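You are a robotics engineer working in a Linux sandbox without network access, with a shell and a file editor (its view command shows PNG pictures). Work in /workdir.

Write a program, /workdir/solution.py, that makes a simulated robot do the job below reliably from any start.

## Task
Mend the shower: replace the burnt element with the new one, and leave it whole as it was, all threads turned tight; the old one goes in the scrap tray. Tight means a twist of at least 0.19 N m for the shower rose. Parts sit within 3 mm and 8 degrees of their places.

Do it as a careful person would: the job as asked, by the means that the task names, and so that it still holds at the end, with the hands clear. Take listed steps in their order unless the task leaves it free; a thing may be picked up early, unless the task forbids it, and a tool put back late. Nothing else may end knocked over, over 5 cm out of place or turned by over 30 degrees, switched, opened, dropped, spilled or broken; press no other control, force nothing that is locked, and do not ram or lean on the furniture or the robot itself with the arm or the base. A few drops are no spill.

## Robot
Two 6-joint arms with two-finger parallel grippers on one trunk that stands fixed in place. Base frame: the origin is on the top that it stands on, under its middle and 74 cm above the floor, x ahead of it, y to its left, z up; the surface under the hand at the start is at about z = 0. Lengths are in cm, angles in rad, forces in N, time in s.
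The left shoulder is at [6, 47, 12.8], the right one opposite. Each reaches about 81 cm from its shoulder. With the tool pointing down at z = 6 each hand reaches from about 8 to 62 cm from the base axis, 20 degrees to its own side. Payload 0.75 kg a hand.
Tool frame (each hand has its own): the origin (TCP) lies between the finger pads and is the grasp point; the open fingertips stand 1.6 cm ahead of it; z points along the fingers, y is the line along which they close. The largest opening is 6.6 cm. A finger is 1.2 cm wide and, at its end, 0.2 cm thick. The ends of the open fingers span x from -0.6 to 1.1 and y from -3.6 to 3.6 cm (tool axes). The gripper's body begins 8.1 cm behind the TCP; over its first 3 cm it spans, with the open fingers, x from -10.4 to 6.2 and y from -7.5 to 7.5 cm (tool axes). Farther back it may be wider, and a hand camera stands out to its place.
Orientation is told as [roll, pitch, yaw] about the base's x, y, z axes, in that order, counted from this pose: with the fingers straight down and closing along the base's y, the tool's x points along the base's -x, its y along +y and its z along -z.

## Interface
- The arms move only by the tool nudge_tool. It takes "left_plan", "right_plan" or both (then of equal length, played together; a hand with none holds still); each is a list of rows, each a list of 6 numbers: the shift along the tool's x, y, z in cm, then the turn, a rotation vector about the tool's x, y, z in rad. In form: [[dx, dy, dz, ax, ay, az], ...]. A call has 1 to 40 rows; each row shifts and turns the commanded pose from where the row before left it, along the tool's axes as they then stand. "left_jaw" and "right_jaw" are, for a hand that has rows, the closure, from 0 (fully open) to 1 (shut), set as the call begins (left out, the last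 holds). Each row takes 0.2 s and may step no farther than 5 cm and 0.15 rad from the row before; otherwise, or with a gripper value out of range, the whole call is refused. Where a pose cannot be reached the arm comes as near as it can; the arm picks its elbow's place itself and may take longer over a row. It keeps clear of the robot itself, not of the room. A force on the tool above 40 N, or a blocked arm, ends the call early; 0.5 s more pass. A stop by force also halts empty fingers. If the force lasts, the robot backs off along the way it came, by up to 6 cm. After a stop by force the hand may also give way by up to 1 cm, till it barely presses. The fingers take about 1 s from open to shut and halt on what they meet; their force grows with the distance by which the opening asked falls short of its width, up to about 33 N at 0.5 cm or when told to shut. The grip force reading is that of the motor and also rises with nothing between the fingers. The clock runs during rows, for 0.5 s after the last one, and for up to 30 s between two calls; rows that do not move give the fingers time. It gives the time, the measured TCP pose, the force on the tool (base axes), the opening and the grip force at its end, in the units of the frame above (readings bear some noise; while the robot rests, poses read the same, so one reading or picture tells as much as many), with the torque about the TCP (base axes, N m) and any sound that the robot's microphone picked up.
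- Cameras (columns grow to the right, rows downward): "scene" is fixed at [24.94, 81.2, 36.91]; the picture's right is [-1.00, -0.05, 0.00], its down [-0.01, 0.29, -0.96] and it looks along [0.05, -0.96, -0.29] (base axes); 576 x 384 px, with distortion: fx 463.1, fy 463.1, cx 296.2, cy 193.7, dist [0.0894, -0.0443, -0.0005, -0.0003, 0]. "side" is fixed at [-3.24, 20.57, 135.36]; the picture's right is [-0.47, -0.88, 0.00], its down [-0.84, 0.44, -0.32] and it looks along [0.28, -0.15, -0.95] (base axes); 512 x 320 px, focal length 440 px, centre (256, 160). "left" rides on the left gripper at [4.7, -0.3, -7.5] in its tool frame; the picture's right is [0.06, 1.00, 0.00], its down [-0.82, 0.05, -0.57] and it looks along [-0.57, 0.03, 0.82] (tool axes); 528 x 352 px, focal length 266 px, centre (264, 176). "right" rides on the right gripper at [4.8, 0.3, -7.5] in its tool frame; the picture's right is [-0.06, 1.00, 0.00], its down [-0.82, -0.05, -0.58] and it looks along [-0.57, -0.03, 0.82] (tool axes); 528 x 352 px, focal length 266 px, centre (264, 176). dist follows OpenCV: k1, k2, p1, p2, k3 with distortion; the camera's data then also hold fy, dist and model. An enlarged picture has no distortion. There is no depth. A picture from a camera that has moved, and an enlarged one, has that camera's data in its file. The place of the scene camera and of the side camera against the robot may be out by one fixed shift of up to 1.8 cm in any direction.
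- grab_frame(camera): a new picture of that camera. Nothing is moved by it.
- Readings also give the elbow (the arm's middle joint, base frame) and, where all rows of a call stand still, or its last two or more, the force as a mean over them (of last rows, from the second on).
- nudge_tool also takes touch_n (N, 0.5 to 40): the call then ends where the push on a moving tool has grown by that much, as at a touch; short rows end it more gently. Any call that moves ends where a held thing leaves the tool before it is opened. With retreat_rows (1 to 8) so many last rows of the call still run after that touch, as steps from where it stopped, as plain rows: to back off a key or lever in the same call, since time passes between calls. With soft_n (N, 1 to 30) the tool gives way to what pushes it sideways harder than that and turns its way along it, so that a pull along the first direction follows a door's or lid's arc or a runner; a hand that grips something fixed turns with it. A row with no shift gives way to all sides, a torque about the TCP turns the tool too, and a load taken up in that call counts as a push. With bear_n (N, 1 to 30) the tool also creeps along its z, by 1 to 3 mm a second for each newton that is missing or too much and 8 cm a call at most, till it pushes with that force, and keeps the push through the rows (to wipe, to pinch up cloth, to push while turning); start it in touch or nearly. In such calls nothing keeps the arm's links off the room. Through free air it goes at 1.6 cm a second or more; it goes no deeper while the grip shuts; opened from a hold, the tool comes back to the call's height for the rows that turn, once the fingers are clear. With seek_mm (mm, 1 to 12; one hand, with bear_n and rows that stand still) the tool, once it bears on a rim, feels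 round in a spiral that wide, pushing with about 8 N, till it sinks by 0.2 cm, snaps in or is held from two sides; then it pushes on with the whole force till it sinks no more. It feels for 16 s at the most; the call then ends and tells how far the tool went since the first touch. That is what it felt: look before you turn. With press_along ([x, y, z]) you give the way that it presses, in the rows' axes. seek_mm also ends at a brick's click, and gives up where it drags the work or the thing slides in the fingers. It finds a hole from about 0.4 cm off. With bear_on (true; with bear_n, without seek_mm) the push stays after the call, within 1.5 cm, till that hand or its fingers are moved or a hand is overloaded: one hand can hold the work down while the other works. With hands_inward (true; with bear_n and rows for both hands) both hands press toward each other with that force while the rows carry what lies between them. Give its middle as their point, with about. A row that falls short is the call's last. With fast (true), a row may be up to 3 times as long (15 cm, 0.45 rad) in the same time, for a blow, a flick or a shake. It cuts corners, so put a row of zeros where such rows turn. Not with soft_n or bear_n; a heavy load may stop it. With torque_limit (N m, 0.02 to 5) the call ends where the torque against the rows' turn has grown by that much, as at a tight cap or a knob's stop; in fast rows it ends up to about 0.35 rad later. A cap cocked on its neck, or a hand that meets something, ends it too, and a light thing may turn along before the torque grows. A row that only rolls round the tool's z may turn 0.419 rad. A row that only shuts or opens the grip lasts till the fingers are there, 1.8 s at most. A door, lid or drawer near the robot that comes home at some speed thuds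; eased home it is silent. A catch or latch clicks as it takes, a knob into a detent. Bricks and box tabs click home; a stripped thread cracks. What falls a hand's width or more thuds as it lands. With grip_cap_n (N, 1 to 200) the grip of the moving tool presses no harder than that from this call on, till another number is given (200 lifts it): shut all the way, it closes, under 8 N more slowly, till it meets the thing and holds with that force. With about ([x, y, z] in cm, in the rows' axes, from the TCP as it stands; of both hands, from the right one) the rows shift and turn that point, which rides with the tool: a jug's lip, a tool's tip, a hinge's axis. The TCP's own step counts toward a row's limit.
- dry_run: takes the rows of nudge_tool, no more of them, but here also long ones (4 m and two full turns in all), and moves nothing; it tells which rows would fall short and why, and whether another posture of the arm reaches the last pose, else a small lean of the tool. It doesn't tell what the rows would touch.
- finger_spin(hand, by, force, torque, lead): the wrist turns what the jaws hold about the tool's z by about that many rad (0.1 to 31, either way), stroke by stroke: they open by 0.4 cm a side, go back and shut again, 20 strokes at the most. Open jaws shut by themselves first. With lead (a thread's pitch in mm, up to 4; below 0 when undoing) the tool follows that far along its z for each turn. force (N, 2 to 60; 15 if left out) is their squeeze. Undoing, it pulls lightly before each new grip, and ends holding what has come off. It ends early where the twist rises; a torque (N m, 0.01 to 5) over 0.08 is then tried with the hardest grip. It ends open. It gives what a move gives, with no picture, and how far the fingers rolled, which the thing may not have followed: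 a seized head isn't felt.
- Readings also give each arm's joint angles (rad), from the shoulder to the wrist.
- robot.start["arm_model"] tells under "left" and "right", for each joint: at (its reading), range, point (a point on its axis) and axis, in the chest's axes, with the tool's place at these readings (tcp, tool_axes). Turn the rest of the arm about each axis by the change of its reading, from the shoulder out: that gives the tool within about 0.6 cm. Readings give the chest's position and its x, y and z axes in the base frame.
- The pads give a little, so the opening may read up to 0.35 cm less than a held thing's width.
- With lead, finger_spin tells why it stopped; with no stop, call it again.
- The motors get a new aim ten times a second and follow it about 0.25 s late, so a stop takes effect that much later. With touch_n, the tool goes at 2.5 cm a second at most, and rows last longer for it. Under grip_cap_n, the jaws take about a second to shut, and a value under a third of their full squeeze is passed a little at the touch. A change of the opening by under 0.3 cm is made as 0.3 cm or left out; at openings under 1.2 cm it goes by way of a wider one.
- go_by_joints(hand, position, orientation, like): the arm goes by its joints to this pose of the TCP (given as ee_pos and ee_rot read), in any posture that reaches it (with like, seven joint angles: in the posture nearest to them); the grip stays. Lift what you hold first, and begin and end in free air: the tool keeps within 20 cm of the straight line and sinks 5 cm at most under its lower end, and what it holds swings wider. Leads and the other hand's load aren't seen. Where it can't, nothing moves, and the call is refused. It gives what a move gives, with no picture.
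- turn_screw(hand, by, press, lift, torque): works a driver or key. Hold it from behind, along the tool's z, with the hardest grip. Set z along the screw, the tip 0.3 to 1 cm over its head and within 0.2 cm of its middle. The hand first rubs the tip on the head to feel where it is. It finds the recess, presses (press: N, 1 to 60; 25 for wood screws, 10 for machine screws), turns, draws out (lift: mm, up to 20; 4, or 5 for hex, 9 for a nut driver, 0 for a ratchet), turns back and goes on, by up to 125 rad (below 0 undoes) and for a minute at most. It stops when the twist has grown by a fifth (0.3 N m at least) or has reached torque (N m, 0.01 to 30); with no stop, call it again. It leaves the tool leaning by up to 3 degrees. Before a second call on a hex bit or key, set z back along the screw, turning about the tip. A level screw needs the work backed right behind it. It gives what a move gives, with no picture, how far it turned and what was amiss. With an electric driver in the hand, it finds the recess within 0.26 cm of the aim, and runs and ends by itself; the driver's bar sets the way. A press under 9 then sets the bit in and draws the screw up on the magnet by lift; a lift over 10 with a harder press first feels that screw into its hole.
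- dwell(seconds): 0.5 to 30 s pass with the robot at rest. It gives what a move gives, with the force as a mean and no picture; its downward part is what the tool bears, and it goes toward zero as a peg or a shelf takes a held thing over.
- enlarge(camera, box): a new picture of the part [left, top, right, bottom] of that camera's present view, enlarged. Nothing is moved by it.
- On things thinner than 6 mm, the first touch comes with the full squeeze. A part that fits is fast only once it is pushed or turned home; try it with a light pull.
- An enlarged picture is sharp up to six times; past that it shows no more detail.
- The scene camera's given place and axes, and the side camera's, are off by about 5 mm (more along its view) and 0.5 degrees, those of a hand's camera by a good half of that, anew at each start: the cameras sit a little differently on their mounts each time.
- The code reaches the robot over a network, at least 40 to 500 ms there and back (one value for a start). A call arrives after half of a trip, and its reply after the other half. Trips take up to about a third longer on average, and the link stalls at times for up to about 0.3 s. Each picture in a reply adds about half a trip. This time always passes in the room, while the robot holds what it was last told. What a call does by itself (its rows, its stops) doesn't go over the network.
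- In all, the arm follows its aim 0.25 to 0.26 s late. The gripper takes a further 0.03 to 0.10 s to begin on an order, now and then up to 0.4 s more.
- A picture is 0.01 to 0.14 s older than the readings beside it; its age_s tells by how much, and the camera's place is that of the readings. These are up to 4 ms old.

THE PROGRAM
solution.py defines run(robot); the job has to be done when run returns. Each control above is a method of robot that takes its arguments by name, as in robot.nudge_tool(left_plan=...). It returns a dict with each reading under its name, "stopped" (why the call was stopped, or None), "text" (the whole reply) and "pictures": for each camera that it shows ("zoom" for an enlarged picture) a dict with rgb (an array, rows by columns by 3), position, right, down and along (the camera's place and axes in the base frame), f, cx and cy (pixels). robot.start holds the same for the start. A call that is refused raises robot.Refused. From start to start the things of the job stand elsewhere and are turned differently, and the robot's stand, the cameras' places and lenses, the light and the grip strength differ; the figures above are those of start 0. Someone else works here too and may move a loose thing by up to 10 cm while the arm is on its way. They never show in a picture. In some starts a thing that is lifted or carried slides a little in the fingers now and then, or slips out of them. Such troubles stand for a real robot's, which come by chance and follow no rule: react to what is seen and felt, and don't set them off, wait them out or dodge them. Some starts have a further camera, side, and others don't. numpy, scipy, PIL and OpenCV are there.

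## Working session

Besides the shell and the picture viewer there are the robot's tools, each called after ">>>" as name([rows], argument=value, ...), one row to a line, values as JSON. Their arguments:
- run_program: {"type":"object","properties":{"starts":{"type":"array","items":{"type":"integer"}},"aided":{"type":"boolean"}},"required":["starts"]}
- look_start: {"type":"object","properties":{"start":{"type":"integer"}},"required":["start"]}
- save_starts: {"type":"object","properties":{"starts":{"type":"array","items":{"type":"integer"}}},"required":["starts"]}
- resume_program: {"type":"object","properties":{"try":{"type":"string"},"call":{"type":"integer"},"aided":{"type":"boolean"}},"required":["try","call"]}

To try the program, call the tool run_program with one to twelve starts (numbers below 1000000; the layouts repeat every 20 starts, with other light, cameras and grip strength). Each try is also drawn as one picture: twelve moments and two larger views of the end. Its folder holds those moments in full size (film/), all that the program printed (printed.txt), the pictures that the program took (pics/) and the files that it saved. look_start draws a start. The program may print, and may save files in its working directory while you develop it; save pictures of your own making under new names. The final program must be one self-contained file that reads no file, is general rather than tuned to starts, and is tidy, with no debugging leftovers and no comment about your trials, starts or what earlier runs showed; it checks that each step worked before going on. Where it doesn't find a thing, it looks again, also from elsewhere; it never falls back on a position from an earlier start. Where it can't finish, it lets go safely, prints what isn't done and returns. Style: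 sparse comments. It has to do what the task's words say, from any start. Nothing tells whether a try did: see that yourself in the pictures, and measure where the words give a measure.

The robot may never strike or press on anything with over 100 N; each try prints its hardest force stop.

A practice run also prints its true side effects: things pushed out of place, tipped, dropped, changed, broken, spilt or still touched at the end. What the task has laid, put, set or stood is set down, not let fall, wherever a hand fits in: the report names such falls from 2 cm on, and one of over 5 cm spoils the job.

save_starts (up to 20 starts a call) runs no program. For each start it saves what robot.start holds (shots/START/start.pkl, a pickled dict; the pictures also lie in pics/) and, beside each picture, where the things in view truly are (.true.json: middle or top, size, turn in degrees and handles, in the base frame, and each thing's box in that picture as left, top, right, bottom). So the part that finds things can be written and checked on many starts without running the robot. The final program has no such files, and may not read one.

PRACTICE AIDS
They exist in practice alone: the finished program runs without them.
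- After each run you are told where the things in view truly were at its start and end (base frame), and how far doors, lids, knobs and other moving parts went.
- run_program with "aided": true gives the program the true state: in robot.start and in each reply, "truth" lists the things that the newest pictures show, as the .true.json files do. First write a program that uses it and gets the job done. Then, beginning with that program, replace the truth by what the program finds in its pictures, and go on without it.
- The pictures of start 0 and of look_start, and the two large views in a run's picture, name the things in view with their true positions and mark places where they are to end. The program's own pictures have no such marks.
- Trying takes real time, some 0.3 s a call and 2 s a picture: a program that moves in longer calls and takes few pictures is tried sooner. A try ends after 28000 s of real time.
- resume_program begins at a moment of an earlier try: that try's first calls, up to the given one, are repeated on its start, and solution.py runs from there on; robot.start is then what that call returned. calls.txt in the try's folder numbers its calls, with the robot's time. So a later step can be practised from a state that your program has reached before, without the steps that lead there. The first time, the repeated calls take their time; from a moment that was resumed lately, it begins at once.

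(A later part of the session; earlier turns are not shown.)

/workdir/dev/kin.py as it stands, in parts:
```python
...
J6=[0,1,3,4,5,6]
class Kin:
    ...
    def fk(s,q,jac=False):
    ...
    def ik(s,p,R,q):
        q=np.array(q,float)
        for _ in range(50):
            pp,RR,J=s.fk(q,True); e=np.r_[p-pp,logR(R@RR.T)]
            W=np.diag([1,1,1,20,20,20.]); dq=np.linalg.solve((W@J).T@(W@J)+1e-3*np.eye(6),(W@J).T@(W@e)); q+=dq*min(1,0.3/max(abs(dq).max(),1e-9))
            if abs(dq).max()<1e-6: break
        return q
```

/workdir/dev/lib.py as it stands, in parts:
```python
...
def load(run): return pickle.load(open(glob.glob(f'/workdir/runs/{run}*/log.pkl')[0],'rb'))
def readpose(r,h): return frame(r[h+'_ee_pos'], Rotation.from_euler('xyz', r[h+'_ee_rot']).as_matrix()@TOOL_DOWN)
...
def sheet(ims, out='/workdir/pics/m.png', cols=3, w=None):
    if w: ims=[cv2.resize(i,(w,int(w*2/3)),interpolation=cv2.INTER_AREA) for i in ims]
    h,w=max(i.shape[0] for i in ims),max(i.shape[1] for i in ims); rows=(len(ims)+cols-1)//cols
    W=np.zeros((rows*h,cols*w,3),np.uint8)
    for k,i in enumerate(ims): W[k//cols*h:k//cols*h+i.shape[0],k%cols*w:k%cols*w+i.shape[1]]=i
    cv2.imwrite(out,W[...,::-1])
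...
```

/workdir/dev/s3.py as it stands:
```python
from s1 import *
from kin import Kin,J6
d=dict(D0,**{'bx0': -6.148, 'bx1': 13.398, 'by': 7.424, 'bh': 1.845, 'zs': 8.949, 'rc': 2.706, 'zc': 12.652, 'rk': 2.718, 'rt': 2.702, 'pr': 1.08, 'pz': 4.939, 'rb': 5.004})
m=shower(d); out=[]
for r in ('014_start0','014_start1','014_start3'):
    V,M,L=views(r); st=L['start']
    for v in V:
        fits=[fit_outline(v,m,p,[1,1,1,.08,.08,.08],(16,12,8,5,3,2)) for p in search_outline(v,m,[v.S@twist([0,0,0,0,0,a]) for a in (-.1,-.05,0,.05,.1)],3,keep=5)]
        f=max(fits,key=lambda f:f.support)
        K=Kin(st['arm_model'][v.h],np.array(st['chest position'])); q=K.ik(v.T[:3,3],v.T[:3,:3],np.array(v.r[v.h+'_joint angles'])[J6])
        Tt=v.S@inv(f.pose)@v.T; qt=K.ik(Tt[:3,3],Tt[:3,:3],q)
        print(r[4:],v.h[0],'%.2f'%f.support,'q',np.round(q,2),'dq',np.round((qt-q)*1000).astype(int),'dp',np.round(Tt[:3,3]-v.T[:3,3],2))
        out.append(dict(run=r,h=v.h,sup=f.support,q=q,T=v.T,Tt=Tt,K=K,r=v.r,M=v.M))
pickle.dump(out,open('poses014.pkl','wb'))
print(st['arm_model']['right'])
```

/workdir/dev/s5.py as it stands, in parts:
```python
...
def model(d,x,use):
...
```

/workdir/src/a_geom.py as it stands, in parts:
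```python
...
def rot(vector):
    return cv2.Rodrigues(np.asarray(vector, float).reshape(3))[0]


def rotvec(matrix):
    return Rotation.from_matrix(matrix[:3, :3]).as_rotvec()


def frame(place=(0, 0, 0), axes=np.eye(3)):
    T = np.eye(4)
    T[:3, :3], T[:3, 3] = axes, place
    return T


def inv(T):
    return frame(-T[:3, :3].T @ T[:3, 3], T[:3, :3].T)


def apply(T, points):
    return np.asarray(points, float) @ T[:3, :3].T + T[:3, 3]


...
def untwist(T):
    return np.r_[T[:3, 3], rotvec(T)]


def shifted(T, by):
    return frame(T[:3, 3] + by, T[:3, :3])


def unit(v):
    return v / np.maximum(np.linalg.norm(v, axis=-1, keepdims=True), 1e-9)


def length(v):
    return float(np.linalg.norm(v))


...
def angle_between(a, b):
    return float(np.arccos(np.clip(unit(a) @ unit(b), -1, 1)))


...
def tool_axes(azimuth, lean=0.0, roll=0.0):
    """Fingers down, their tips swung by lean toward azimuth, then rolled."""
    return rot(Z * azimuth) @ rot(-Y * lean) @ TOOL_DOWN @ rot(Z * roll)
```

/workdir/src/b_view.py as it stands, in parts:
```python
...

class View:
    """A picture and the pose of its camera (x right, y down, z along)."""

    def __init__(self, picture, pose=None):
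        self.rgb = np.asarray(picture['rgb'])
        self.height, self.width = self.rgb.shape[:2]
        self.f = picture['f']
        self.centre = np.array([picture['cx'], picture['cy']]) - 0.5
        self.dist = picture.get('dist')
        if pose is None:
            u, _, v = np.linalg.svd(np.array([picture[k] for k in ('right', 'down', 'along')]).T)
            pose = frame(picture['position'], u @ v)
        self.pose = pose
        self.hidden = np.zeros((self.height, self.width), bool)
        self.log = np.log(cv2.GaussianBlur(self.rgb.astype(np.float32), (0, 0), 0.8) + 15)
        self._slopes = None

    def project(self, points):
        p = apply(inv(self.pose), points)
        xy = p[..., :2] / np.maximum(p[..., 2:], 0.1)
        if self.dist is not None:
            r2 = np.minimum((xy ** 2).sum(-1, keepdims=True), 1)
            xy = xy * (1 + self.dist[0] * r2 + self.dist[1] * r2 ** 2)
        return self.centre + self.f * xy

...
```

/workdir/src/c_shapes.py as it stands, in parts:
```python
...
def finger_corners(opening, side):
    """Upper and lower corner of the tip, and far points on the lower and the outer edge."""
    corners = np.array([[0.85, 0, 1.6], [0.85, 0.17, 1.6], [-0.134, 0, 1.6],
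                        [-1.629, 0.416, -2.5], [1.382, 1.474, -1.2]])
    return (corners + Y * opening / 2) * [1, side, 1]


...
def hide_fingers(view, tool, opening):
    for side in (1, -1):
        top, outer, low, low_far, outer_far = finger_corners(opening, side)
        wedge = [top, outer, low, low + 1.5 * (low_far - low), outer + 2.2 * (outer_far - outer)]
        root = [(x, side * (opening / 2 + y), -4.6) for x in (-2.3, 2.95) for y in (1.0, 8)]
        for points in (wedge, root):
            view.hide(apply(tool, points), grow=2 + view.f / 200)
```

```bash
cd /workdir/dev; sed -i 's/\[\[0.85, 0, 1.6\], \[0.85, 0.17, 1.6\], \[-0.134, 0, 1.6\],/[[0.6, 0, 1.6], [0.6, 0.17, 1.6], [-0.384, 0, 1.6],/; s/\[-1.629, 0.416, -2.5\], \[1.382, 1.474, -1.2\]\]/[-1.879, 0.416, -2.5], [1.132, 1.474, -1.2]]/; s/for x in (-2.3, 2.95)/for x in (-2.55, 2.7)/' ../src/c_shapes.py
cat > k1.py <<'E'
from lib import *
from kin import Kin,J6
import matplotlib; matplotlib.use('Agg'); import matplotlib.pyplot as plt
E
python3 k1.py; python3 s3.py >/dev/null; python3 s5.py off+comp+bt+wr+tool | tail -8
cat > k1.py <<'E'
from lib import *
from kin import Kin,J6
st=pickle.load(open('/workdir/shots/0/start.pkl','rb'))
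K=Kin(st['arm_model']['right'],np.array(st['chest position']))
for run in ('012','013'):
    L=load(run); q0=None
    for tag,r,cmd in L['log'][:70]:
        T=readpose(r,'right'); q=K.ik(T[:3,3],T[:3,:3],np.array(r['right_joint angles'])[J6]); u=K.ik(*cmd['right'],q); J=K.fk(q,True)[2]
        tau=J[:3].T@np.array(r['right_contact_force'])/100+J[3:].T@np.array(r['right_ft_torque'])
        if run=='013': print(tag[:24].ljust(24),'dq',np.round((q-(q if q0 is None else q0))*1000).astype(int),'lag',np.round((u-q)*1000).astype(int),'tau',np.round(tau,2),r['stopped'] or '')
        q0=q
E
python3 k1.py
```

```text
off+comp+wr             1.92mm 13.9mrad  2.19mm 13.8mrad  2.13mm 16.5mrad
off+comp+tool           1.78mm 10.0mrad  1.95mm 11.8mrad  2.07mm 14.1mrad
off+comp+rr             1.83mm 13.0mrad  2.15mm 12.8mrad  2.07mm 14.1mrad
off+comp+bt+wr+tool     1.21mm 8.0mrad  1.38mm 8.4mrad  1.16mm 7.4mrad
[[-0.02   0.019 -0.014  0.066  0.015 -0.007 -0.    -0.002 -0.002  0.004 -0.004  0.    -0.181 -0.485  0.458 -0.01  -0.013 -0.007 -0.049  0.003  0.152 -0.001  0.011 -0.   ]
 [ 0.016  0.022 -0.006 -0.039 -0.014 -0.039 -0.    -0.001 -0.006  0.005 -0.002  0.    -0.652  0.057  0.41  -0.004 -0.024 -0.04  -0.048  0.019  0.143 -0.     0.009 -0.   ]
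 [ 0.006  0.028 -0.033 -0.023 -0.017 -0.006  0.     0.001  0.006  0.027  0.014  0.    -1.147  0.214  0.714 -0.008 -0.032 -0.007 -0.02  -0.001  0.093  0.     0.011 -0.   ]]
off+comp+gain           1.56mm 10.0mrad  1.85mm 13.0mrad  2.16mm 15.5mrad
go [36.96 -9.9  14.61]   dq [0 0 0 0 0 0] lag [  2  -6  27   0 -18  -2] tau [ 0.13 -2.53 -2.27 -0.18 -0.4   0.01] 
go [36.64 -9.94 13.58]   dq [  2  15  19  -3 -13  -2] lag [ 4 -6 19  4 -5  0] tau [-0.5  -0.59  0.83 -0.24  0.75 -0.05] 
go [ 36.68 -10.08  14.64 dq [  0   0  17   1 -16   1] lag [ -1 -37  16   6  -3   0] tau [ 0.19 -0.84 -5.95 -0.24 -4.36  0.01] 
go [ 36.73 -10.11  15.93 dq [ -3 -19  -2   8   7  -3] lag [  0 -37   5   0   2   0] tau [ 0.47  1.75 -1.04  0.16 -1.93  0.02] 
go [ 36.83 -10.11  16.22 dq [ 0 -3 -1  0  6  4] lag [ -1 -37   2   1  -4  -4] tau [ 0.56  2.39 -0.34  0.12 -1.35 -0.04] 
go [36.98 -9.95 15.28]   dq [-2 -2 -6  0 -1 -3] lag [  0 -12   2   0  -4  -1] tau [ 0.19  2.69  5.02  0.37  2.87 -0.  ] 
go [36.98 -9.95 14.98]   dq [ 0  0  0 -1 -8  1] lag [ -1 -11  10   1  -5   0] tau [ 0.14 -0.93 -1.26  0.14 -0.33  0.04] 
go [36.98 -9.95 14.68]   dq [  0   0   4  -1 -10   0] lag [  0 -10  14   2  -5   0] tau [-0.19 -2.13 -3.27 -0.09 -1.42  0.04] 
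go [36.98 -9.95 14.38]   dq [ 0  1  9  0 -7  0] lag [ 0 -9 13  2 -8  0] tau [-0.04 -1.71 -3.15 -0.03 -1.47 -0.02] 
go [36.98 -9.95 14.08]   dq [-1 -1  6  1 -9  0] lag [ 0 -7 15  1 -8  1] tau [-0.07 -2.57 -3.15 -0.09 -1.02 -0.03] 
go [36.98 -9.95 13.78]   dq [ 1  0  4  0 -6  0] lag [ -1  -6  19   1 -11   1] tau [ 0.53 -5.87 -6.47 -0.02 -1.94 -0.03] 
go [36.98 -9.95 13.48]   dq [ 0 -3  5 -1 -8  2] lag [ -1  -2  23   1 -13   1] tau [ 0.25 -6.73 -7.37 -0.07 -2.25 -0.01] 
go [36.98 -9.95 13.18]   dq [ 0 -1  2 -1 -5  2] lag [ -1   0  28   2 -17  -1] tau [ 0.37 -7.65 -7.6  -0.01 -1.95  0.03] 
go [36.98 -9.95 12.88]   dq [ 0 -3  6  0 -7  0] lag [  0   5  30   2 -19   0] tau [ 0.19 -8.33 -7.93 -0.08 -1.87  0.02] 
go [36.98 -9.95 12.58]   dq [  0  -4   7  -2 -10   3] lag [  0  11  31   3 -18  -2] tau [ 0.34 -9.38 -8.02 -0.02 -1.39  0.05] 
go [36.98 -9.95 12.28]   dq [ 0 -1  1 -2 -2  3] lag [  0  14  37   5 -24  -4] tau [ -0.39 -10.08  -8.17  -0.34  -1.16   0.04] 
go [36.98 -9.95 11.98]   dq [ -1  -4   8  -2 -13   1] lag [  1  20  36   7 -20  -5] tau [ -0.36 -11.38  -9.34  -0.36  -1.49   0.07] 
go [36.98 -9.95 12.68]   dq [0 0 0 0 0 0] lag [ 1 15 19  7  1 -6] tau [-0.27 -6.09 -4.8  -0.21 -1.16  0.09] 
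go [36.98 -9.95 13.38]   dq [ 0  3 -5  1 16 -4] lag [ 1  8  7  6  6 -3] tau [-0.54 -0.8   2.69 -0.21  2.26  0.02] 
go [36.98 -9.95 14.08]   dq [ 0  7 -8  3 20  0] lag [ 1 -2 -4  3  7 -5] tau [-0.18  2.85  5.47  0.14  2.73  0.07] 
go [36.98 -9.95 14.78]   dq [  0   0 -17   1  23   0] lag [ 1 -5 -6  2  6 -6] tau [-0.28  2.42  5.39  0.01  3.    0.02] 
go [36.98 -9.95 15.48]   dq [ -1   1 -25   0  23  -4] lag [ 2 -8 -1  2  5 -3] tau [-0.03  2.19  5.08  0.09  2.88 -0.01] 
go [36.73 -9.83 15.04]   dq [ 8  5 -7 -6 14 -5] lag [ 1 -2  3  4 -1 -5] tau [-0.67  2.12  6.11  0.04  3.79  0.02] 
go [37.07 -9.8  14.75]   dq [ -2  13 -11   0   2  -1] lag [-2 -3  5  3 -4 -4] tau [-0.01  2.52  6.02  0.32  3.57  0.04] 
go [ 37.06 -10.03  14.52 dq [-8  2 -2  3  5 -1] lag [ 3 -5 15  1 -8 -3] tau [-0.06 -0.75  0.11  0.03  0.59 -0.  ] 
go [36.85 -9.91 14.35]   dq [ 2  1  0  0 -1 -2] lag [ 6 -4 17  1 -8 -1] tau [-0.14 -2.34 -2.28 -0.08 -0.44  0.07] 
go [36.74 -9.9  14.32]   dq [ 4  1  4  0 -2  1] lag [ 4 -5 16  1 -5 -2] tau [-0.29 -2.66 -2.95 -0.19 -0.85  0.02] 
go [ 36.94 -10.1   15.26 dq [ -4  -1  17   1 -18   3] lag [  2 -33  14  -1  -6   3] tau [ 0.54 -1.12 -5.09 -0.12 -3.42 -0.07] 
go [ 36.94 -10.1   14.96 dq [ 0 -2  7 -1 -5  1] lag [  2 -30  16   0 -10   2] tau [ 0.53 -1.96 -6.11 -0.11 -3.82 -0.07] 
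go [ 36.94 -10.1   14.66 dq [  0  -6  10   0 -11  -1] lag [  2 -23  14   0  -9   4] tau [ 0.41 -2.82 -6.33 -0.14 -3.59 -0.06] 
go [ 36.94 -10.1   14.36 dq [ 0  0  3  2 -7  1] lag [  3 -22  19  -3 -11   4] tau [ 0.43 -3.23 -6.05 -0.06 -3.19 -0.05] 
go [ 36.94 -10.1   14.06 dq [ -1  -1  11   2 -14   2] lag [  3 -19  16  -4  -7   3] tau [ 0.52 -1.89 -4.5   0.04 -2.52 -0.05] 
go [ 36.94 -10.1   13.76 dq [  1  -1  10   0 -12   2] lag [  2 -17  14  -4  -4   2] tau [-0.02 -1.88 -4.33 -0.15 -2.41 -0.03] 
go [ 36.94 -10.1   13.46 dq [ 0 -1  6  0 -6  0] lag [  2 -15  16  -4  -7   2] tau [ 0.35 -4.05 -6.96 -0.14 -3.44 -0.01] 
go [ 36.94 -10.1   13.16 dq [ 0 -2  3  0 -4  0] lag [  2 -11  20  -4 -12   3] tau [ 0.39 -4.68 -7.03 -0.04 -3.13 -0.  ] 
go [ 36.94 -10.1   12.86 dq [ 0 -3  6  1 -8  2] lag [  2  -6  22  -4 -13   1] tau [ 0.01 -5.94 -7.07 -0.23 -2.49 -0.01] 
go [ 36.94 -10.1   12.56 dq [ 0 -3  5  1 -7  0] lag [  2  -2  24  -5 -15   2] tau [-0.11 -6.69 -7.04 -0.27 -2.06 -0.05] 
go [ 36.94 -10.1   12.26 dq [ 0 -4  6 -1 -7  1] lag [  2   4  25  -5 -18   2] tau [ 0.38 -7.33 -7.43 -0.04 -1.99  0.01] 
go [ 36.94 -10.1   11.96 dq [ 0 -5  8 -1 -9  1] lag [  2  10  24  -4 -18   2] tau [ 0.38 -8.5  -7.6   0.06 -1.52  0.  ] 
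go [ 36.94 -10.1   12.66 dq [ 1  3 -3  1  6 -1] lag [ 1  3 10 -5 -3  2] tau [ 0.28  0.56  4.85  0.22  3.36 -0.01] 
go [ 36.94 -10.1   13.36 dq [  1   6 -10   0  12   0] lag [ 0 -7  2 -5  6  0] tau [-0.06  3.55  6.06  0.13  2.79 -0.  ] 
go [ 36.94 -10.1   14.06 dq [  0   5 -20   0  28   1] lag [  0 -15   5  -4   0  -3] tau [-0.35  2.54  4.4   0.07  2.02  0.03] 
go [ 36.94 -10.1   14.76 dq [  0   0 -19   0  25  -2] lag [  0 -19   5  -4  -4  -3] tau [-0.57  2.9   4.45  0.02  1.96  0.04] 
go [ 36.94 -10.1   15.46 dq [  0   0 -17  -2  21   1] lag [ -1 -21   2  -3  -3  -6] tau [0.19 3.05 3.97 0.31 1.48 0.04] 
go [36.99 -9.52 14.7 ]   dq [  6   7 -15  -5   2  -1] lag [ 1 -1 -1  2 -4 -4] tau [-0.6   1.61  5.63  0.03  4.09  0.  ] 
go [36.99 -9.52 14.4 ]   dq [ 1  1  1 -1 -8  1] lag [ 0  0  7  3 -6 -5] tau [-0.46 -0.85  1.21 -0.03  1.73  0.01] 
go [36.99 -9.52 14.1 ]   dq [ 0  4 -1  1 -8 -2] lag [ 0 -3 16  2 -7 -2] tau [-0.16 -1.99 -2.09 -0.07 -0.48 -0.03] 
go [36.99 -9.52 13.8 ]   dq [  0  -2  10   0 -10   0] lag [ 0  0 14  3 -6 -2] tau [-0.24 -2.62 -2.38 -0.14 -0.39  0.  ] 
go [36.99 -9.52 13.5 ]   dq [ 1  1  6  0 -7  1] lag [ 0  0 16  3 -8 -2] tau [-0.07 -4.25 -3.5  -0.06 -0.44  0.  ] 
go [36.99 -9.52 13.2 ]   dq [ 1 -1  2 -2 -4  3] lag [ -1   3  22   4 -13  -5] tau [ 0.23 -7.82 -7.7  -0.07 -1.98 -0.02] 
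go [36.99 -9.52 12.9 ]   dq [-1 -2  3  0 -5  2] lag [  0   6  26   4 -18  -6] tau [-0.22 -8.56 -7.66 -0.25 -1.58  0.01] 
go [36.99 -9.52 12.6 ]   dq [  1  -7  12  -2 -14  -1] lag [ -1  15  21   6 -13  -4] tau [ 0.29 -9.25 -8.1  -0.08 -1.57  0.03] 
go [36.99 -9.52 12.3 ]   dq [ 0 -2  4  0 -5  1] lag [  0  19  25   6 -17  -4] tau [  0.2  -10.26  -8.6   -0.12  -1.49   0.05] 
go [36.99 -9.52 12.  ]   dq [  0  -4   7  -1 -10   2] lag [  0  25  25   7 -16  -6] tau [ -0.03 -10.63  -8.49  -0.18  -1.21   0.04] 
go [36.99 -9.52 11.7 ]   dq [ -2  -3   7  -3 -15   1] lag [  2  29  25   9 -10  -6] tau [ -0.51 -11.95 -10.01  -0.45  -1.85   0.1 ] 
go [36.99 -9.52 11.4 ]   dq [  0  -8  13  -1 -16   0] lag [ 2 39 19 10 -2 -6] tau [ -0.58 -13.   -10.94  -0.5   -2.05   0.1 ] 
go [36.99 -9.52 12.1 ]   dq [-1  4 -6  1  8 -2] lag [ 3 31  9  9 10 -5] tau [-0.44 -5.67 -0.71 -0.22  1.94  0.04] 
go [36.99 -9.52 12.8 ]   dq [  1  10 -16  -1  20  -3] lag [ 3 17  7 10 11 -4] tau [-0.36 -2.53  1.02 -0.15  1.76  0.03] 
go [36.99 -9.52 13.5 ]   dq [  0   8 -13   3  27   1] lag [ 3  6  2  8  5 -7] tau [-0.89  0.27  3.96 -0.24  2.85  0.02] 
go [36.99 -9.52 14.2 ]   dq [  3   5 -17   1  25  -1] lag [ 0 -2  0  7  1 -7] tau [-0.91  2.67  5.94 -0.18  3.37  0.01] 
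go [36.99 -9.52 14.9 ]   dq [  0   0 -13   0  18  -2] lag [ 0 -4 -7  7  5 -7] tau [-0.83  2.68  5.53 -0.2   3.04  0.03] 
go [36.36 -9.85 15.8 ]   dq [ 5  0  5  2  8 -2] lag [  1 -38  13   5  -2  -5] tau [-0.02 -0.52 -5.85 -0.31 -4.82  0.02] 
go [ 36.44 -10.18  16.01 dq [ -3 -13  13   7  -3   0] lag [ -4 -40  18   5 -11  -3] tau [ 0.58  0.16 -3.63 -0.   -3.06 -0.06] 
go [36.71 -9.98 15.23]   dq [-3 -1  4  1 -7 -1] lag [ -2 -16   3   4  -4  -2] tau [0.28 2.66 3.61 0.18 1.4  0.05] 
go [36.71 -9.98 14.93]   dq [ 0  1 -2 -1 -1  0] lag [ -2 -16  13   5 -13  -1] tau [ 0.29 -0.48 -1.32 -0.02 -0.58  0.01] 
go [36.71 -9.98 14.63]   dq [ -1  -1   6   2 -11  -1] lag [ -1 -13  15   2 -11   1] tau [ 0.15 -1.96 -3.49 -0.18 -1.65 -0.02] 
go [36.71 -9.98 14.33]   dq [ 1  1  7 -1 -8  2] lag [ -2 -13  16   3 -12   0] tau [-0.   -2.12 -3.62 -0.2  -1.66 -0.01] 
go [36.71 -9.98 14.03]   dq [ 0 -1  4  0 -7 -1] lag [ -2 -11  21   3 -15   1] tau [ 0.59 -2.23 -3.09  0.05 -1.17  0.  ] 
go [36.71 -9.98 13.73]   dq [ 0  1  4  0 -9  1] lag [ -1 -10  25   3 -15   1] tau [ 0.   -2.29 -2.88 -0.23 -0.96 -0.06] 
go [36.71 -9.98 13.43]   dq [ 0  0  5  1 -4  0] lag [ -1  -9  28   2 -20   2] tau [-0.21 -5.85 -6.92 -0.4  -2.3  -0.02] Traceback (most recent call last):
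  File "/workdir/dev/k1.py", line 3, in <module>
    import matplotlib; matplotlib.use('Agg'); import matplotlib.pyplot as plt
    ^^^^^^^^^^^^^^^^^
ModuleNotFoundError: No module named 'matplotlib'
```

```bash
cd /workdir/dev; cat > t1.py <<'E'
from lib import *
ims=[]
for k in (0,14,10,5):
    st=pickle.load(open(f'/workdir/shots/{k}/start.pkl','rb'))
    for c in ('side','scene'):
        v=View(st['pictures'][c]); K=1.6 if c=='side' else 1.4; im=cv2.resize((255*(v.rgb/255.)**.7).astype(np.uint8),None,fx=K,fy=K)
        for x in range(-10,80,10):
            for y in range(-50,60,10):
                p=v.project(np.array([x,y,0.]))*K
                cv2.circle(im,(int(p[0]),int(p[1])),4 if (x==0 or y==0) else 2,(255,0,0) if x==0 else (0,0,255) if y==0 else (255,255,0),-1)
        for z in range(0,60,10):
            p=v.project(np.array([0,0,z*1.]))*K; cv2.circle(im,(int(p[0]),int(p[1])),4,(0,255,255),-1)
        ims.append(im)
sheet(ims[:6],cols=2)
E
python3 t1.py
```

```text
(no output)
```

View /workdir/pics/m.png

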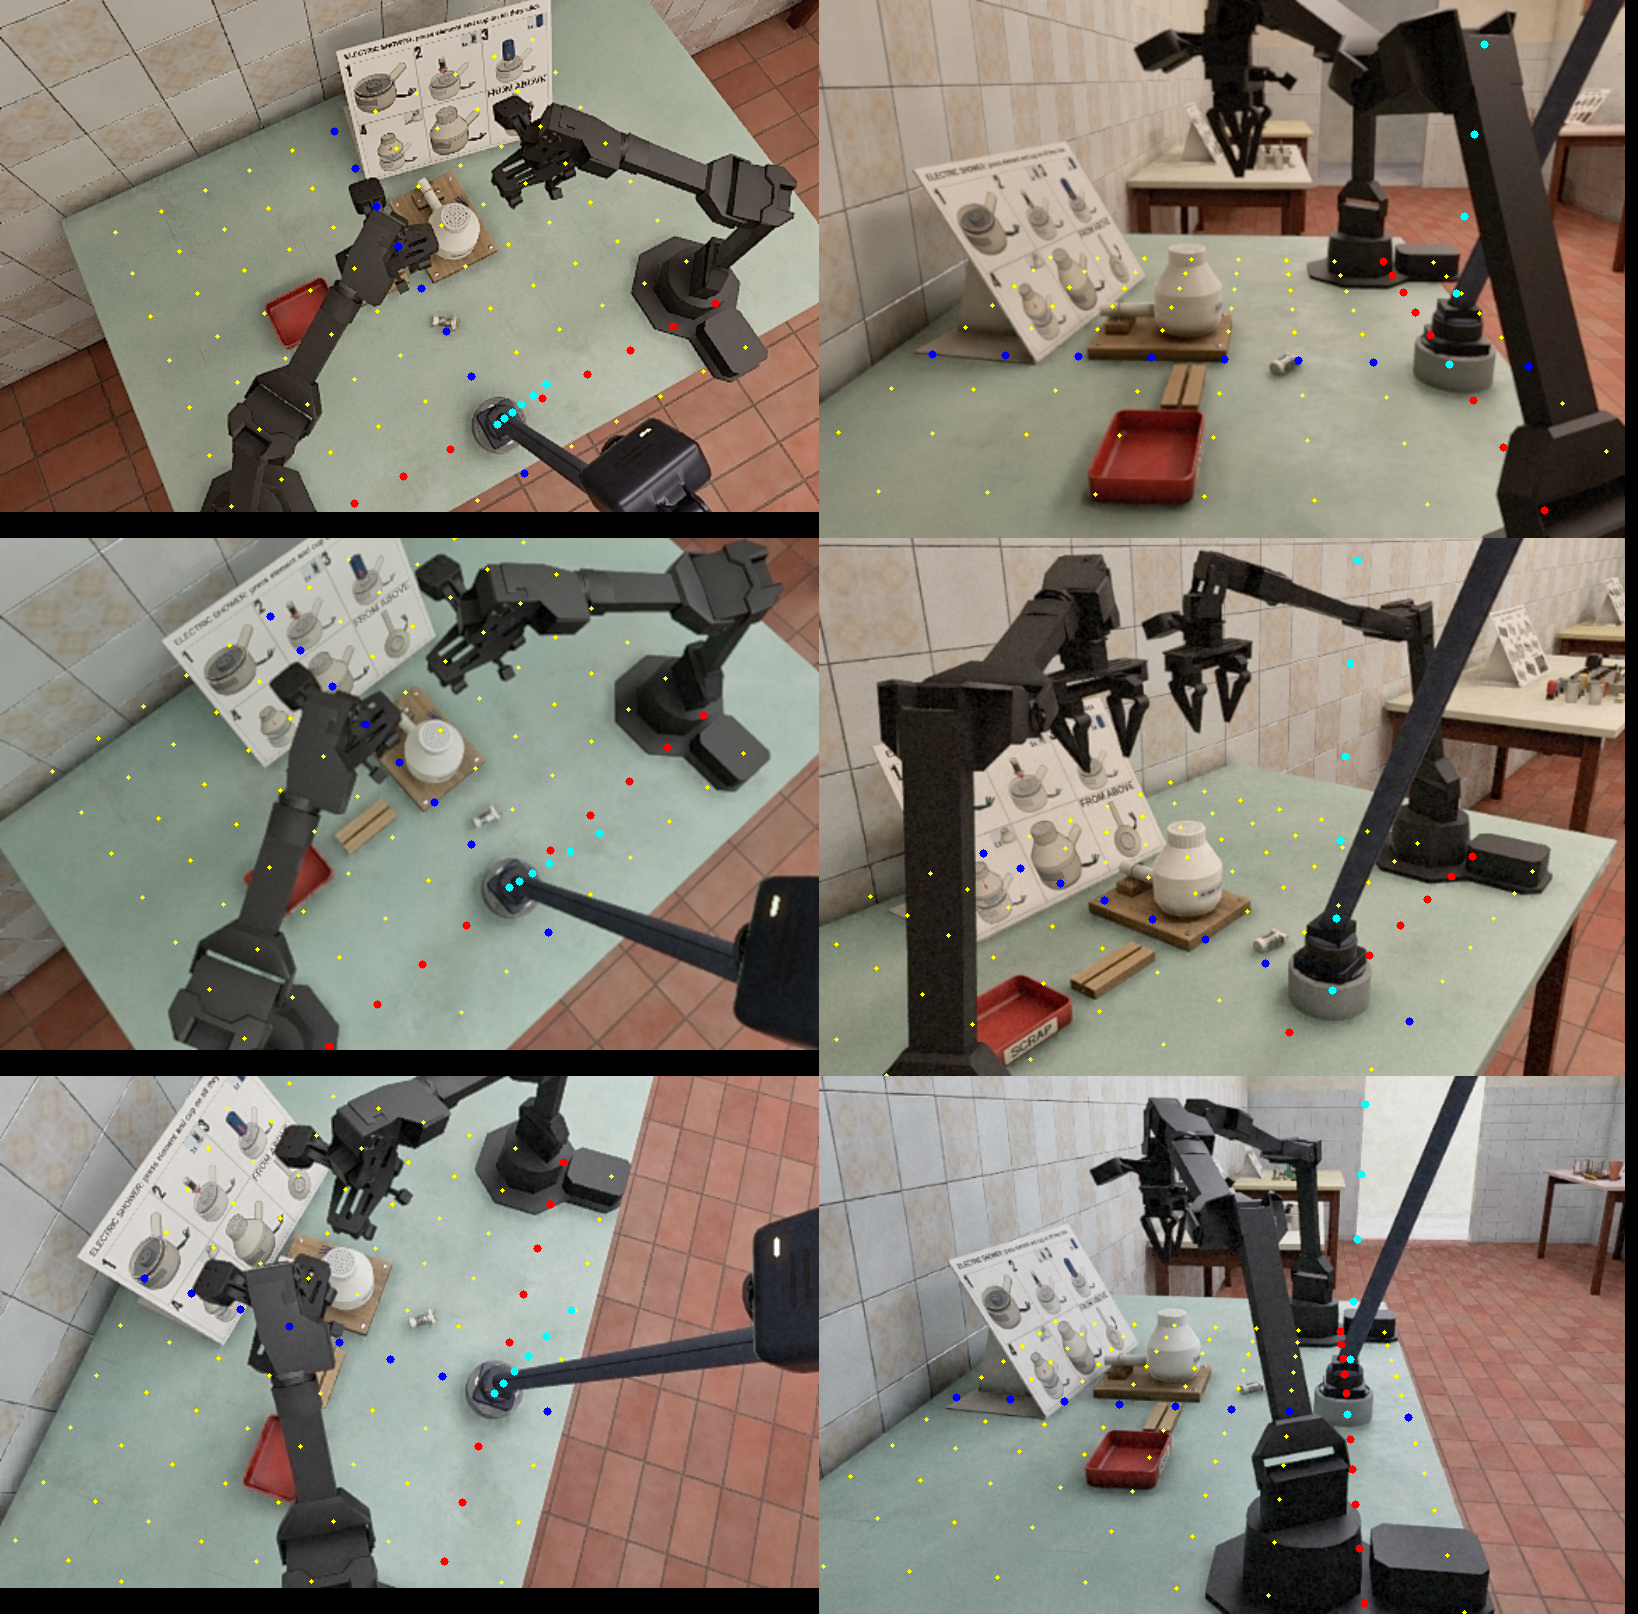

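```bash
cd /workdir; cat > src/d_chain.py <<'E'


# ---------------------------------------------------------------- kinematics

def angle_about(axis, a, b):
    """The turn about axis that takes a toward b."""
    return float(np.arctan2(np.cross(a, b) @ axis, a @ b - (a @ axis) * (b @ axis)))


class Chain:
    """One arm's six joints, from the robot's own description of them."""

    def __init__(self, model, chest):
        self.used = [i for i, axis in enumerate(model['axis']) if any(axis)]
        self.limits = np.array(model['range'])[self.used]
        self.axes = unit(np.array(model['axis'])[self.used])
        self.points = np.array(model['point'])[self.used] + chest
        self.tool = frame(np.array(model['tcp']) + chest, nearest_rotation(np.array(model['tool_axes']).T))
        self.tool, self.axes, self.points = self.links(-np.array(model['at'])[self.used])
        self.shoulder, self.elbow, self.wrist = self.points[[1, 2, 4]]
        self.wrist_in_tool = apply(inv(self.tool), self.wrist)

    def links(self, q):
        """The tool's pose and each joint's axis and place."""
        T, axes, points = np.eye(4), [], []
        for axis, point, angle in zip(self.axes, self.points, q):
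            axes.append(T[:3, :3] @ axis)
            points.append(apply(T, point))
            R = rot(axis * angle)
            T = T @ frame(point - R @ point, R)
        return T @ self.tool, np.array(axes), np.array(points)

    def forward(self, q):
        return self.links(q)[0]

    def jacobian(self, q):
        T, axes, points = self.links(q)
        return np.vstack([np.cross(axes, T[:3, 3] - points).T, axes.T])

    def inverse(self, T):
        """Joint angles with the elbow up and the wrist bent down, or None if out of reach."""
        upper, fore = self.elbow - self.shoulder, self.wrist - self.elbow
        reach = apply(T, self.wrist_in_tool) - self.shoulder
        cosine = (reach @ reach - upper @ upper - fore @ fore) / (2 * length(upper) * length(fore))
        if abs(cosine) > 1:
            return None
        a = self.axes
        q = np.zeros(6)
        q[2] = np.arccos(cosine) - angle_about(a[2], upper, fore)
        q[0] = angle_about(a[0], fore, reach)
        q[1] = angle_about(a[1], upper + rot(a[2] * q[2]) @ fore, rot(-a[0] * q[0]) @ reach)
        arm = rot(a[0] * q[0]) @ rot(a[1] * q[1]) @ rot(a[2] * q[2])
        wrist = arm.T @ T[:3, :3] @ self.tool[:3, :3].T
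        q[4] = angle_between(a[5], wrist @ a[5])
        q[3] = angle_about(a[3], np.cross(a[4], a[5]), wrist @ a[5])
        rest = rot(-a[4] * q[4]) @ rot(-a[3] * q[3]) @ wrist
        q[5] = angle_about(a[5], a[4], rest @ a[4])
        return self.refine(T, q, 1)

    def refine(self, T, q, rounds=3):
        """The joint angles near q that give this pose."""
        weights = np.array([1, 1, 1, 20, 20, 20.0])
        for _ in range(rounds):
            J, miss = self.jacobian(q) * weights[:, None], offset(self.forward(q), T) * weights
            q = q + np.linalg.solve(J.T @ J + 0.01 * np.eye(6), J.T @ miss)
        return q

    def margin(self, q):
        """How far the posture is from the joints' stops, a straight elbow and a straight wrist."""
        return min((q - self.limits[:, 0]).min(), (self.limits[:, 1] - q).min(), q[2] - 0.25, q[4] - 0.2)
E
python3 - <<'E'
import re
p='/workdir/src/a_geom.py'; s=open(p).read()
s=s.replace('''def shifted(T, by):''','''def nearest_rotation(matrix):
    u, _, v = np.linalg.svd(matrix)
    return u @ v


def offset(a, b):
    """Shift and turn, in the base's axes, from pose a to pose b."""
    return np.r_[b[:3, 3] - a[:3, 3], rotvec(b[:3, :3] @ a[:3, :3].T)]


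def moved(T, by):
    return frame(T[:3, 3] + by[:3], rot(by[3:]) @ T[:3, :3])


def shifted(T, by):''')
open(p,'w').write(s)
p='/workdir/src/b_view.py'; s=open(p).read()
s=s.replace('''        if pose is None:
            u, _, v = np.linalg.svd(np.array([picture[k] for k in ('right', 'down', 'along')]).T)
            pose = frame(picture['position'], u @ v)
        self.pose = pose
''','''        self.pose = camera_pose(picture) if pose is None else pose
''').replace('''class View:''','''def camera_pose(picture):
    axes = np.array([picture[k] for k in ('right', 'down', 'along')]).T
    return frame(picture['position'], nearest_rotation(axes))


class View:''')
open(p,'w').write(s)
E
cd dev; cat > t1.py <<'E'
from lib import *
import time
st=pickle.load(open('/workdir/shots/3/start.pkl','rb'))
for h in ('left','right'):
    C=Chain(st['arm_model'][h],np.array(st['chest position'])); print(C.axes,C.points,C.tool,C.wrist_in_tool)
    T=readpose(st,h); print(C.inverse(T),st[h+'_joint angles'])
    rng=np.random.default_rng(0); e=[]; t=time.time()
    for i in range(300):
        q=rng.uniform([-1,-.8,.3,-2,.2,-3],[2,.8,2.5,2,2,3]); e.append(abs(C.inverse(C.forward(q))-q).max())
    print(np.sort(e)[-5:],(time.time()-t)/300)
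print({k:v for k,v in st['pictures']['right'].items() if k!='rgb'})
E
python3 t1.py
```

```text
[[ 0.  0. -1.]
 [-0.  1.  0.]
 [-0.  1.  0.]
 [-0. -0. -1.]
 [ 0.  1. -0.]
 [ 0. -0. -1.]] [[ 6.01  46.98   8.   ]
 [ 6.01  46.98  12.8  ]
 [11.966 46.978 42.805]
 [11.971 46.983 62.803]
 [11.962 46.976 72.801]
 [11.96  46.984 83.281]] [[ 1.     0.001 -0.001 11.95 ]
 [-0.001  1.     0.    46.988]
 [ 0.001 -0.     1.    92.782]
 [ 0.     0.     0.     1.   ]] [ -0.005  -0.01  -19.982]
[-2.097 -1.494  1.167 -3.14   2.828  1.044] [1.049, 0.288, 0.0, 0.951, 0.0, 1.916, 1.047]
[5.421 5.691 5.734 5.783 5.792] 0.0006093382835388184
[[ 0.  0.  1.]
 [-0.  1.  0.]
 [-0.  1. -0.]
 [-0.  0.  1.]
 [-0.  1. -0.]
 [ 0.  0.  1.]] [[  6.01  -47.02    8.   ]
 [  6.01  -47.02   12.8  ]
 [ 11.962 -47.014  42.8  ]
 [ 11.955 -47.023  62.803]
 [ 11.955 -47.023  72.8  ]
 [ 11.957 -47.016  83.281]] [[  1.     -0.001  -0.001  11.95 ]
 [  0.001   1.      0.    -47.014]
 [  0.001  -0.      1.     92.781]
 [  0.      0.      0.      1.   ]] [ -0.01   -0.008 -19.981]
[-2.016 -1.751  1.954  3.111  3.362  1.091] [1.056, 0.391, 0.0, 0.791, 0.002, 1.972, 1.054]
[5.634 6.24  6.338 6.483 7.806] 0.0006136099497477213
{'position': array([23.08, -8.04, 37.3 ]), 'right': array([ 0.058,  0.998, -0.009]), 'down': array([ 0.821, -0.043,  0.57 ]), 'along': array([ 0.568, -0.041, -0.822]), 'f': 265.7, 'cx': 264.0, 'cy': 176.0, 'age_s': 0.123}
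```

```bash
cd /workdir; sed -i 's/q\[0\] = angle_about(a\[0\], fore, reach)/q[0] = angle_about(a[0], np.cross(a[1], Z), reach)/' src/d_chain.py; cd dev; python3 t1.py | grep -v '^ ' | cut -c1-150
cat > /workdir/dev/logwrap.py <<'E'


# ---- dev only
import pickle, time as _time
np.set_printoptions(precision=3, suppress=True, linewidth=200)
class Logged:
    def __init__(s, robot):
        s._r = robot; s.start = robot.start; s.Refused = robot.Refused; s.calls = []; s.notes = []
    def __getattr__(s, name):
        def call(**kw):
            r = getattr(s._r, name)(**kw); s.calls.append((name, kw, {k: v for k, v in r.items() if k != 'text' or 'pictures' not in r or not r['pictures']})); return r
        return call
    def note(s, **kw): s.notes.append(dict(kw, n=len(s.calls)))
    def save(s): pickle.dump(dict(start=s.start, calls=s.calls, notes=s.notes), open('log.pkl', 'wb'))
E
cat > /workdir/dev/x1.py <<'E'
def run(robot):
    robot=Logged(robot); st=robot.start
    def rp(r,h): return frame(r[h+'_ee_pos'], Rotation.from_euler('xyz', r[h+'_ee_rot']).as_matrix()@TOOL_DOWN)
    C={h:Chain(st['arm_model'][h],np.array(st['chest position'])) for h in ('left','right')}
    U={h:C[h].inverse(rp(st,h)) for h in C}
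    def go(h,u,tag,hold=0):
        c=C[h]; n=1
        while True:
            P=[c.forward(U[h]+(u-U[h])*k/n) for k in range(n+1)]; rows=[untwist(inv(a)@b) for a,b in zip(P,P[1:])]
            if max(max(length(r[:3])/4,length(r[3:])/.14) for r in rows)<1: break
            n+=1
        r=robot.nudge_tool(**{h+'_plan':[[float(x) for x in r] for r in rows]+[[0]*6]*hold}); U[h]=u.copy()
        q=c.inverse(rp(r,h)); robot.note(h=h,u=u.copy(),q=q,tag=tag,r=r)
        if r['stopped']: print(tag,r['stopped'])
        return q
    S=np.array([t['centre'] for t in st['truth'] if t['name']=='shower rose'][0])*[1,1,0]
    go('left',C['left'].inverse(frame((35,40,26),tool_axes(0))),'home')
    rng=np.random.default_rng(1); c=C['right']
    go('right',c.inverse(frame((30,-25,27),tool_axes(.7,.2,-.7))),'home')
    for i in range(24):
        while True:
            az=rng.uniform(-.5,1.5); u=c.inverse(frame(rng.uniform((18,-35,22),(42,-5,28)),tool_axes(az,rng.uniform(0,.9),rng.uniform(-1,1))))
            if u is not None and c.margin(u)>.1: break
        go('right',u,'big'); go('right',u+rng.choice([-1,1],6)*.05*[1,-1,1,1,1,1],'mid')
    u=c.inverse(frame(S+(-6,0,23),tool_axes(0,.96))); go('right',u,'pre')
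    u=c.inverse(frame(S+(-6,0,18),tool_axes(0,.96))); go('right',u,'pre')
    robot.enlarge(camera='right',box=[130,90,400,270])
    for step,n in ((.003,12),(-.003,16),(.002,22),(-.006,9),(.006,8)):
        for k in range(n):
            go('right',U['right']+step*np.array([1,-1,-1,1,1,1]),'small',hold=int(step==.002))
            if k%2: robot.enlarge(camera='right',box=[114,0,414,200])
    robot.save()
E
cat /workdir/src/*.py logwrap.py x1.py > /workdir/solution.py
```

```text
[[ 0.  0. -1.]
[ 1.048  0.288  0.951 -0.001  1.916  1.045] [1.049, 0.288, 0.0, 0.951, 0.0, 1.916, 1.047]
[3.648 3.728 4.444 5.01  5.631] 0.0006172680854797364
[[ 0.  0.  1.]
[1.057 0.392 0.788 0.002 1.974 1.056] [1.056, 0.391, 0.0, 0.791, 0.002, 1.972, 1.054]
[3.649 3.728 4.444 5.01  5.631] 0.0006354769070943196
{'position': array([23.08, -8.04, 37.3 ]), 'right': array([ 0.058,  0.998, -0.009]), 'down': array([ 0.821, -0.043,  0.57 ]), 'along': array([ 0.568, 
```

>>> run_program(starts=[0,1,3], aided=true)

```text
start 0: the program ran to its end; ended at 161 s after 153 calls; force stops 0; side effects: none; picture: runs/015_start0/film.png
truly, at the start (base frame, cm): new element middle [22.0, -1.0, 1.0], turned 143.0 degrees; shower rose middle [36.5, -10.0, 11.1], turned -90.0 degrees; shower scrap top [36.5, 23.0, 0.4], turned -90.0 degrees; slotted block middle [35.0, 7.0, 0.8], turned -90.0 degrees; scrap tray middle [36.5, 23.0, 1.5], turned -90.0 degrees; shower leaflet middle [62.1, -23.1, 13.3], turned -100.0 degrees
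truly, at the end (base frame, cm): new element middle [22.0, -1.0, 1.0], turned 143.0 degrees; shower rose middle [36.5, -10.0, 11.1], turned -90.0 degrees; shower scrap top [36.5, 23.0, 0.4], turned -90.0 degrees; slotted block middle [35.0, 7.0, 0.8], turned -90.0 degrees; scrap tray middle [36.5, 23.0, 1.5], turned -90.0 degrees; shower leaflet middle [62.1, -23.1, 13.3], turned -100.0 degrees

start 1: the program ran to its end; ended at 182 s after 153 calls; force stops 0; side effects: none; picture: runs/015_start1/film.png
truly, at the start (base frame, cm): new element middle [33.7, 2.2, 1.0], turned -113.0 degrees; shower rose middle [26.5, -10.0, 11.1], turned -90.0 degrees; shower scrap top [26.5, 23.0, 0.4], turned -90.0 degrees; slotted block middle [25.0, 7.0, 0.8], turned -90.0 degrees; scrap tray middle [26.5, 23.0, 1.5], turned -90.0 degrees; shower leaflet middle [53.6, -1.3, 13.3], turned -81.0 degrees
truly, at the end (base frame, cm): new element middle [33.7, 2.2, 1.0], turned -113.0 degrees; shower rose middle [26.5, -10.0, 11.1], turned -90.0 degrees; shower scrap top [26.5, 23.0, 0.4], turned -90.0 degrees; slotted block middle [25.0, 7.0, 0.8], turned -90.0 degrees; scrap tray middle [26.5, 23.0, 1.5], turned -90.0 degrees; shower leaflet middle [53.6, -1.3, 13.3], turned -81.0 degrees

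start 3: the program ran to its end; ended at 182 s after 153 calls; force stops 0; side effects: none; picture: runs/015_start3/film.png
truly, at the start (base frame, cm): new element middle [19.6, 2.2, 1.0], turned -38.0 degrees; shower rose middle [36.5, -5.0, 11.1], turned -90.0 degrees; shower scrap top [36.5, 28.0, 0.4], turned -90.0 degrees; slotted block middle [35.0, 12.0, 0.8], turned -90.0 degrees; scrap tray middle [36.5, 28.0, 1.5], turned -90.0 degrees; shower leaflet middle [64.4, 1.3, 13.3], turned -99.0 degrees
truly, at the end (base frame, cm): new element middle [19.6, 2.2, 1.0], turned -38.0 degrees; shower rose middle [36.5, -5.0, 11.1], turned -90.0 degrees; shower scrap top [36.5, 28.0, 0.4], turned -90.0 degrees; slotted block middle [35.0, 12.0, 0.8], turned -90.0 degrees; scrap tray middle [36.5, 28.0, 1.5], turned -90.0 degrees; shower leaflet middle [64.4, 1.3, 13.3], turned -99.0 degrees
```

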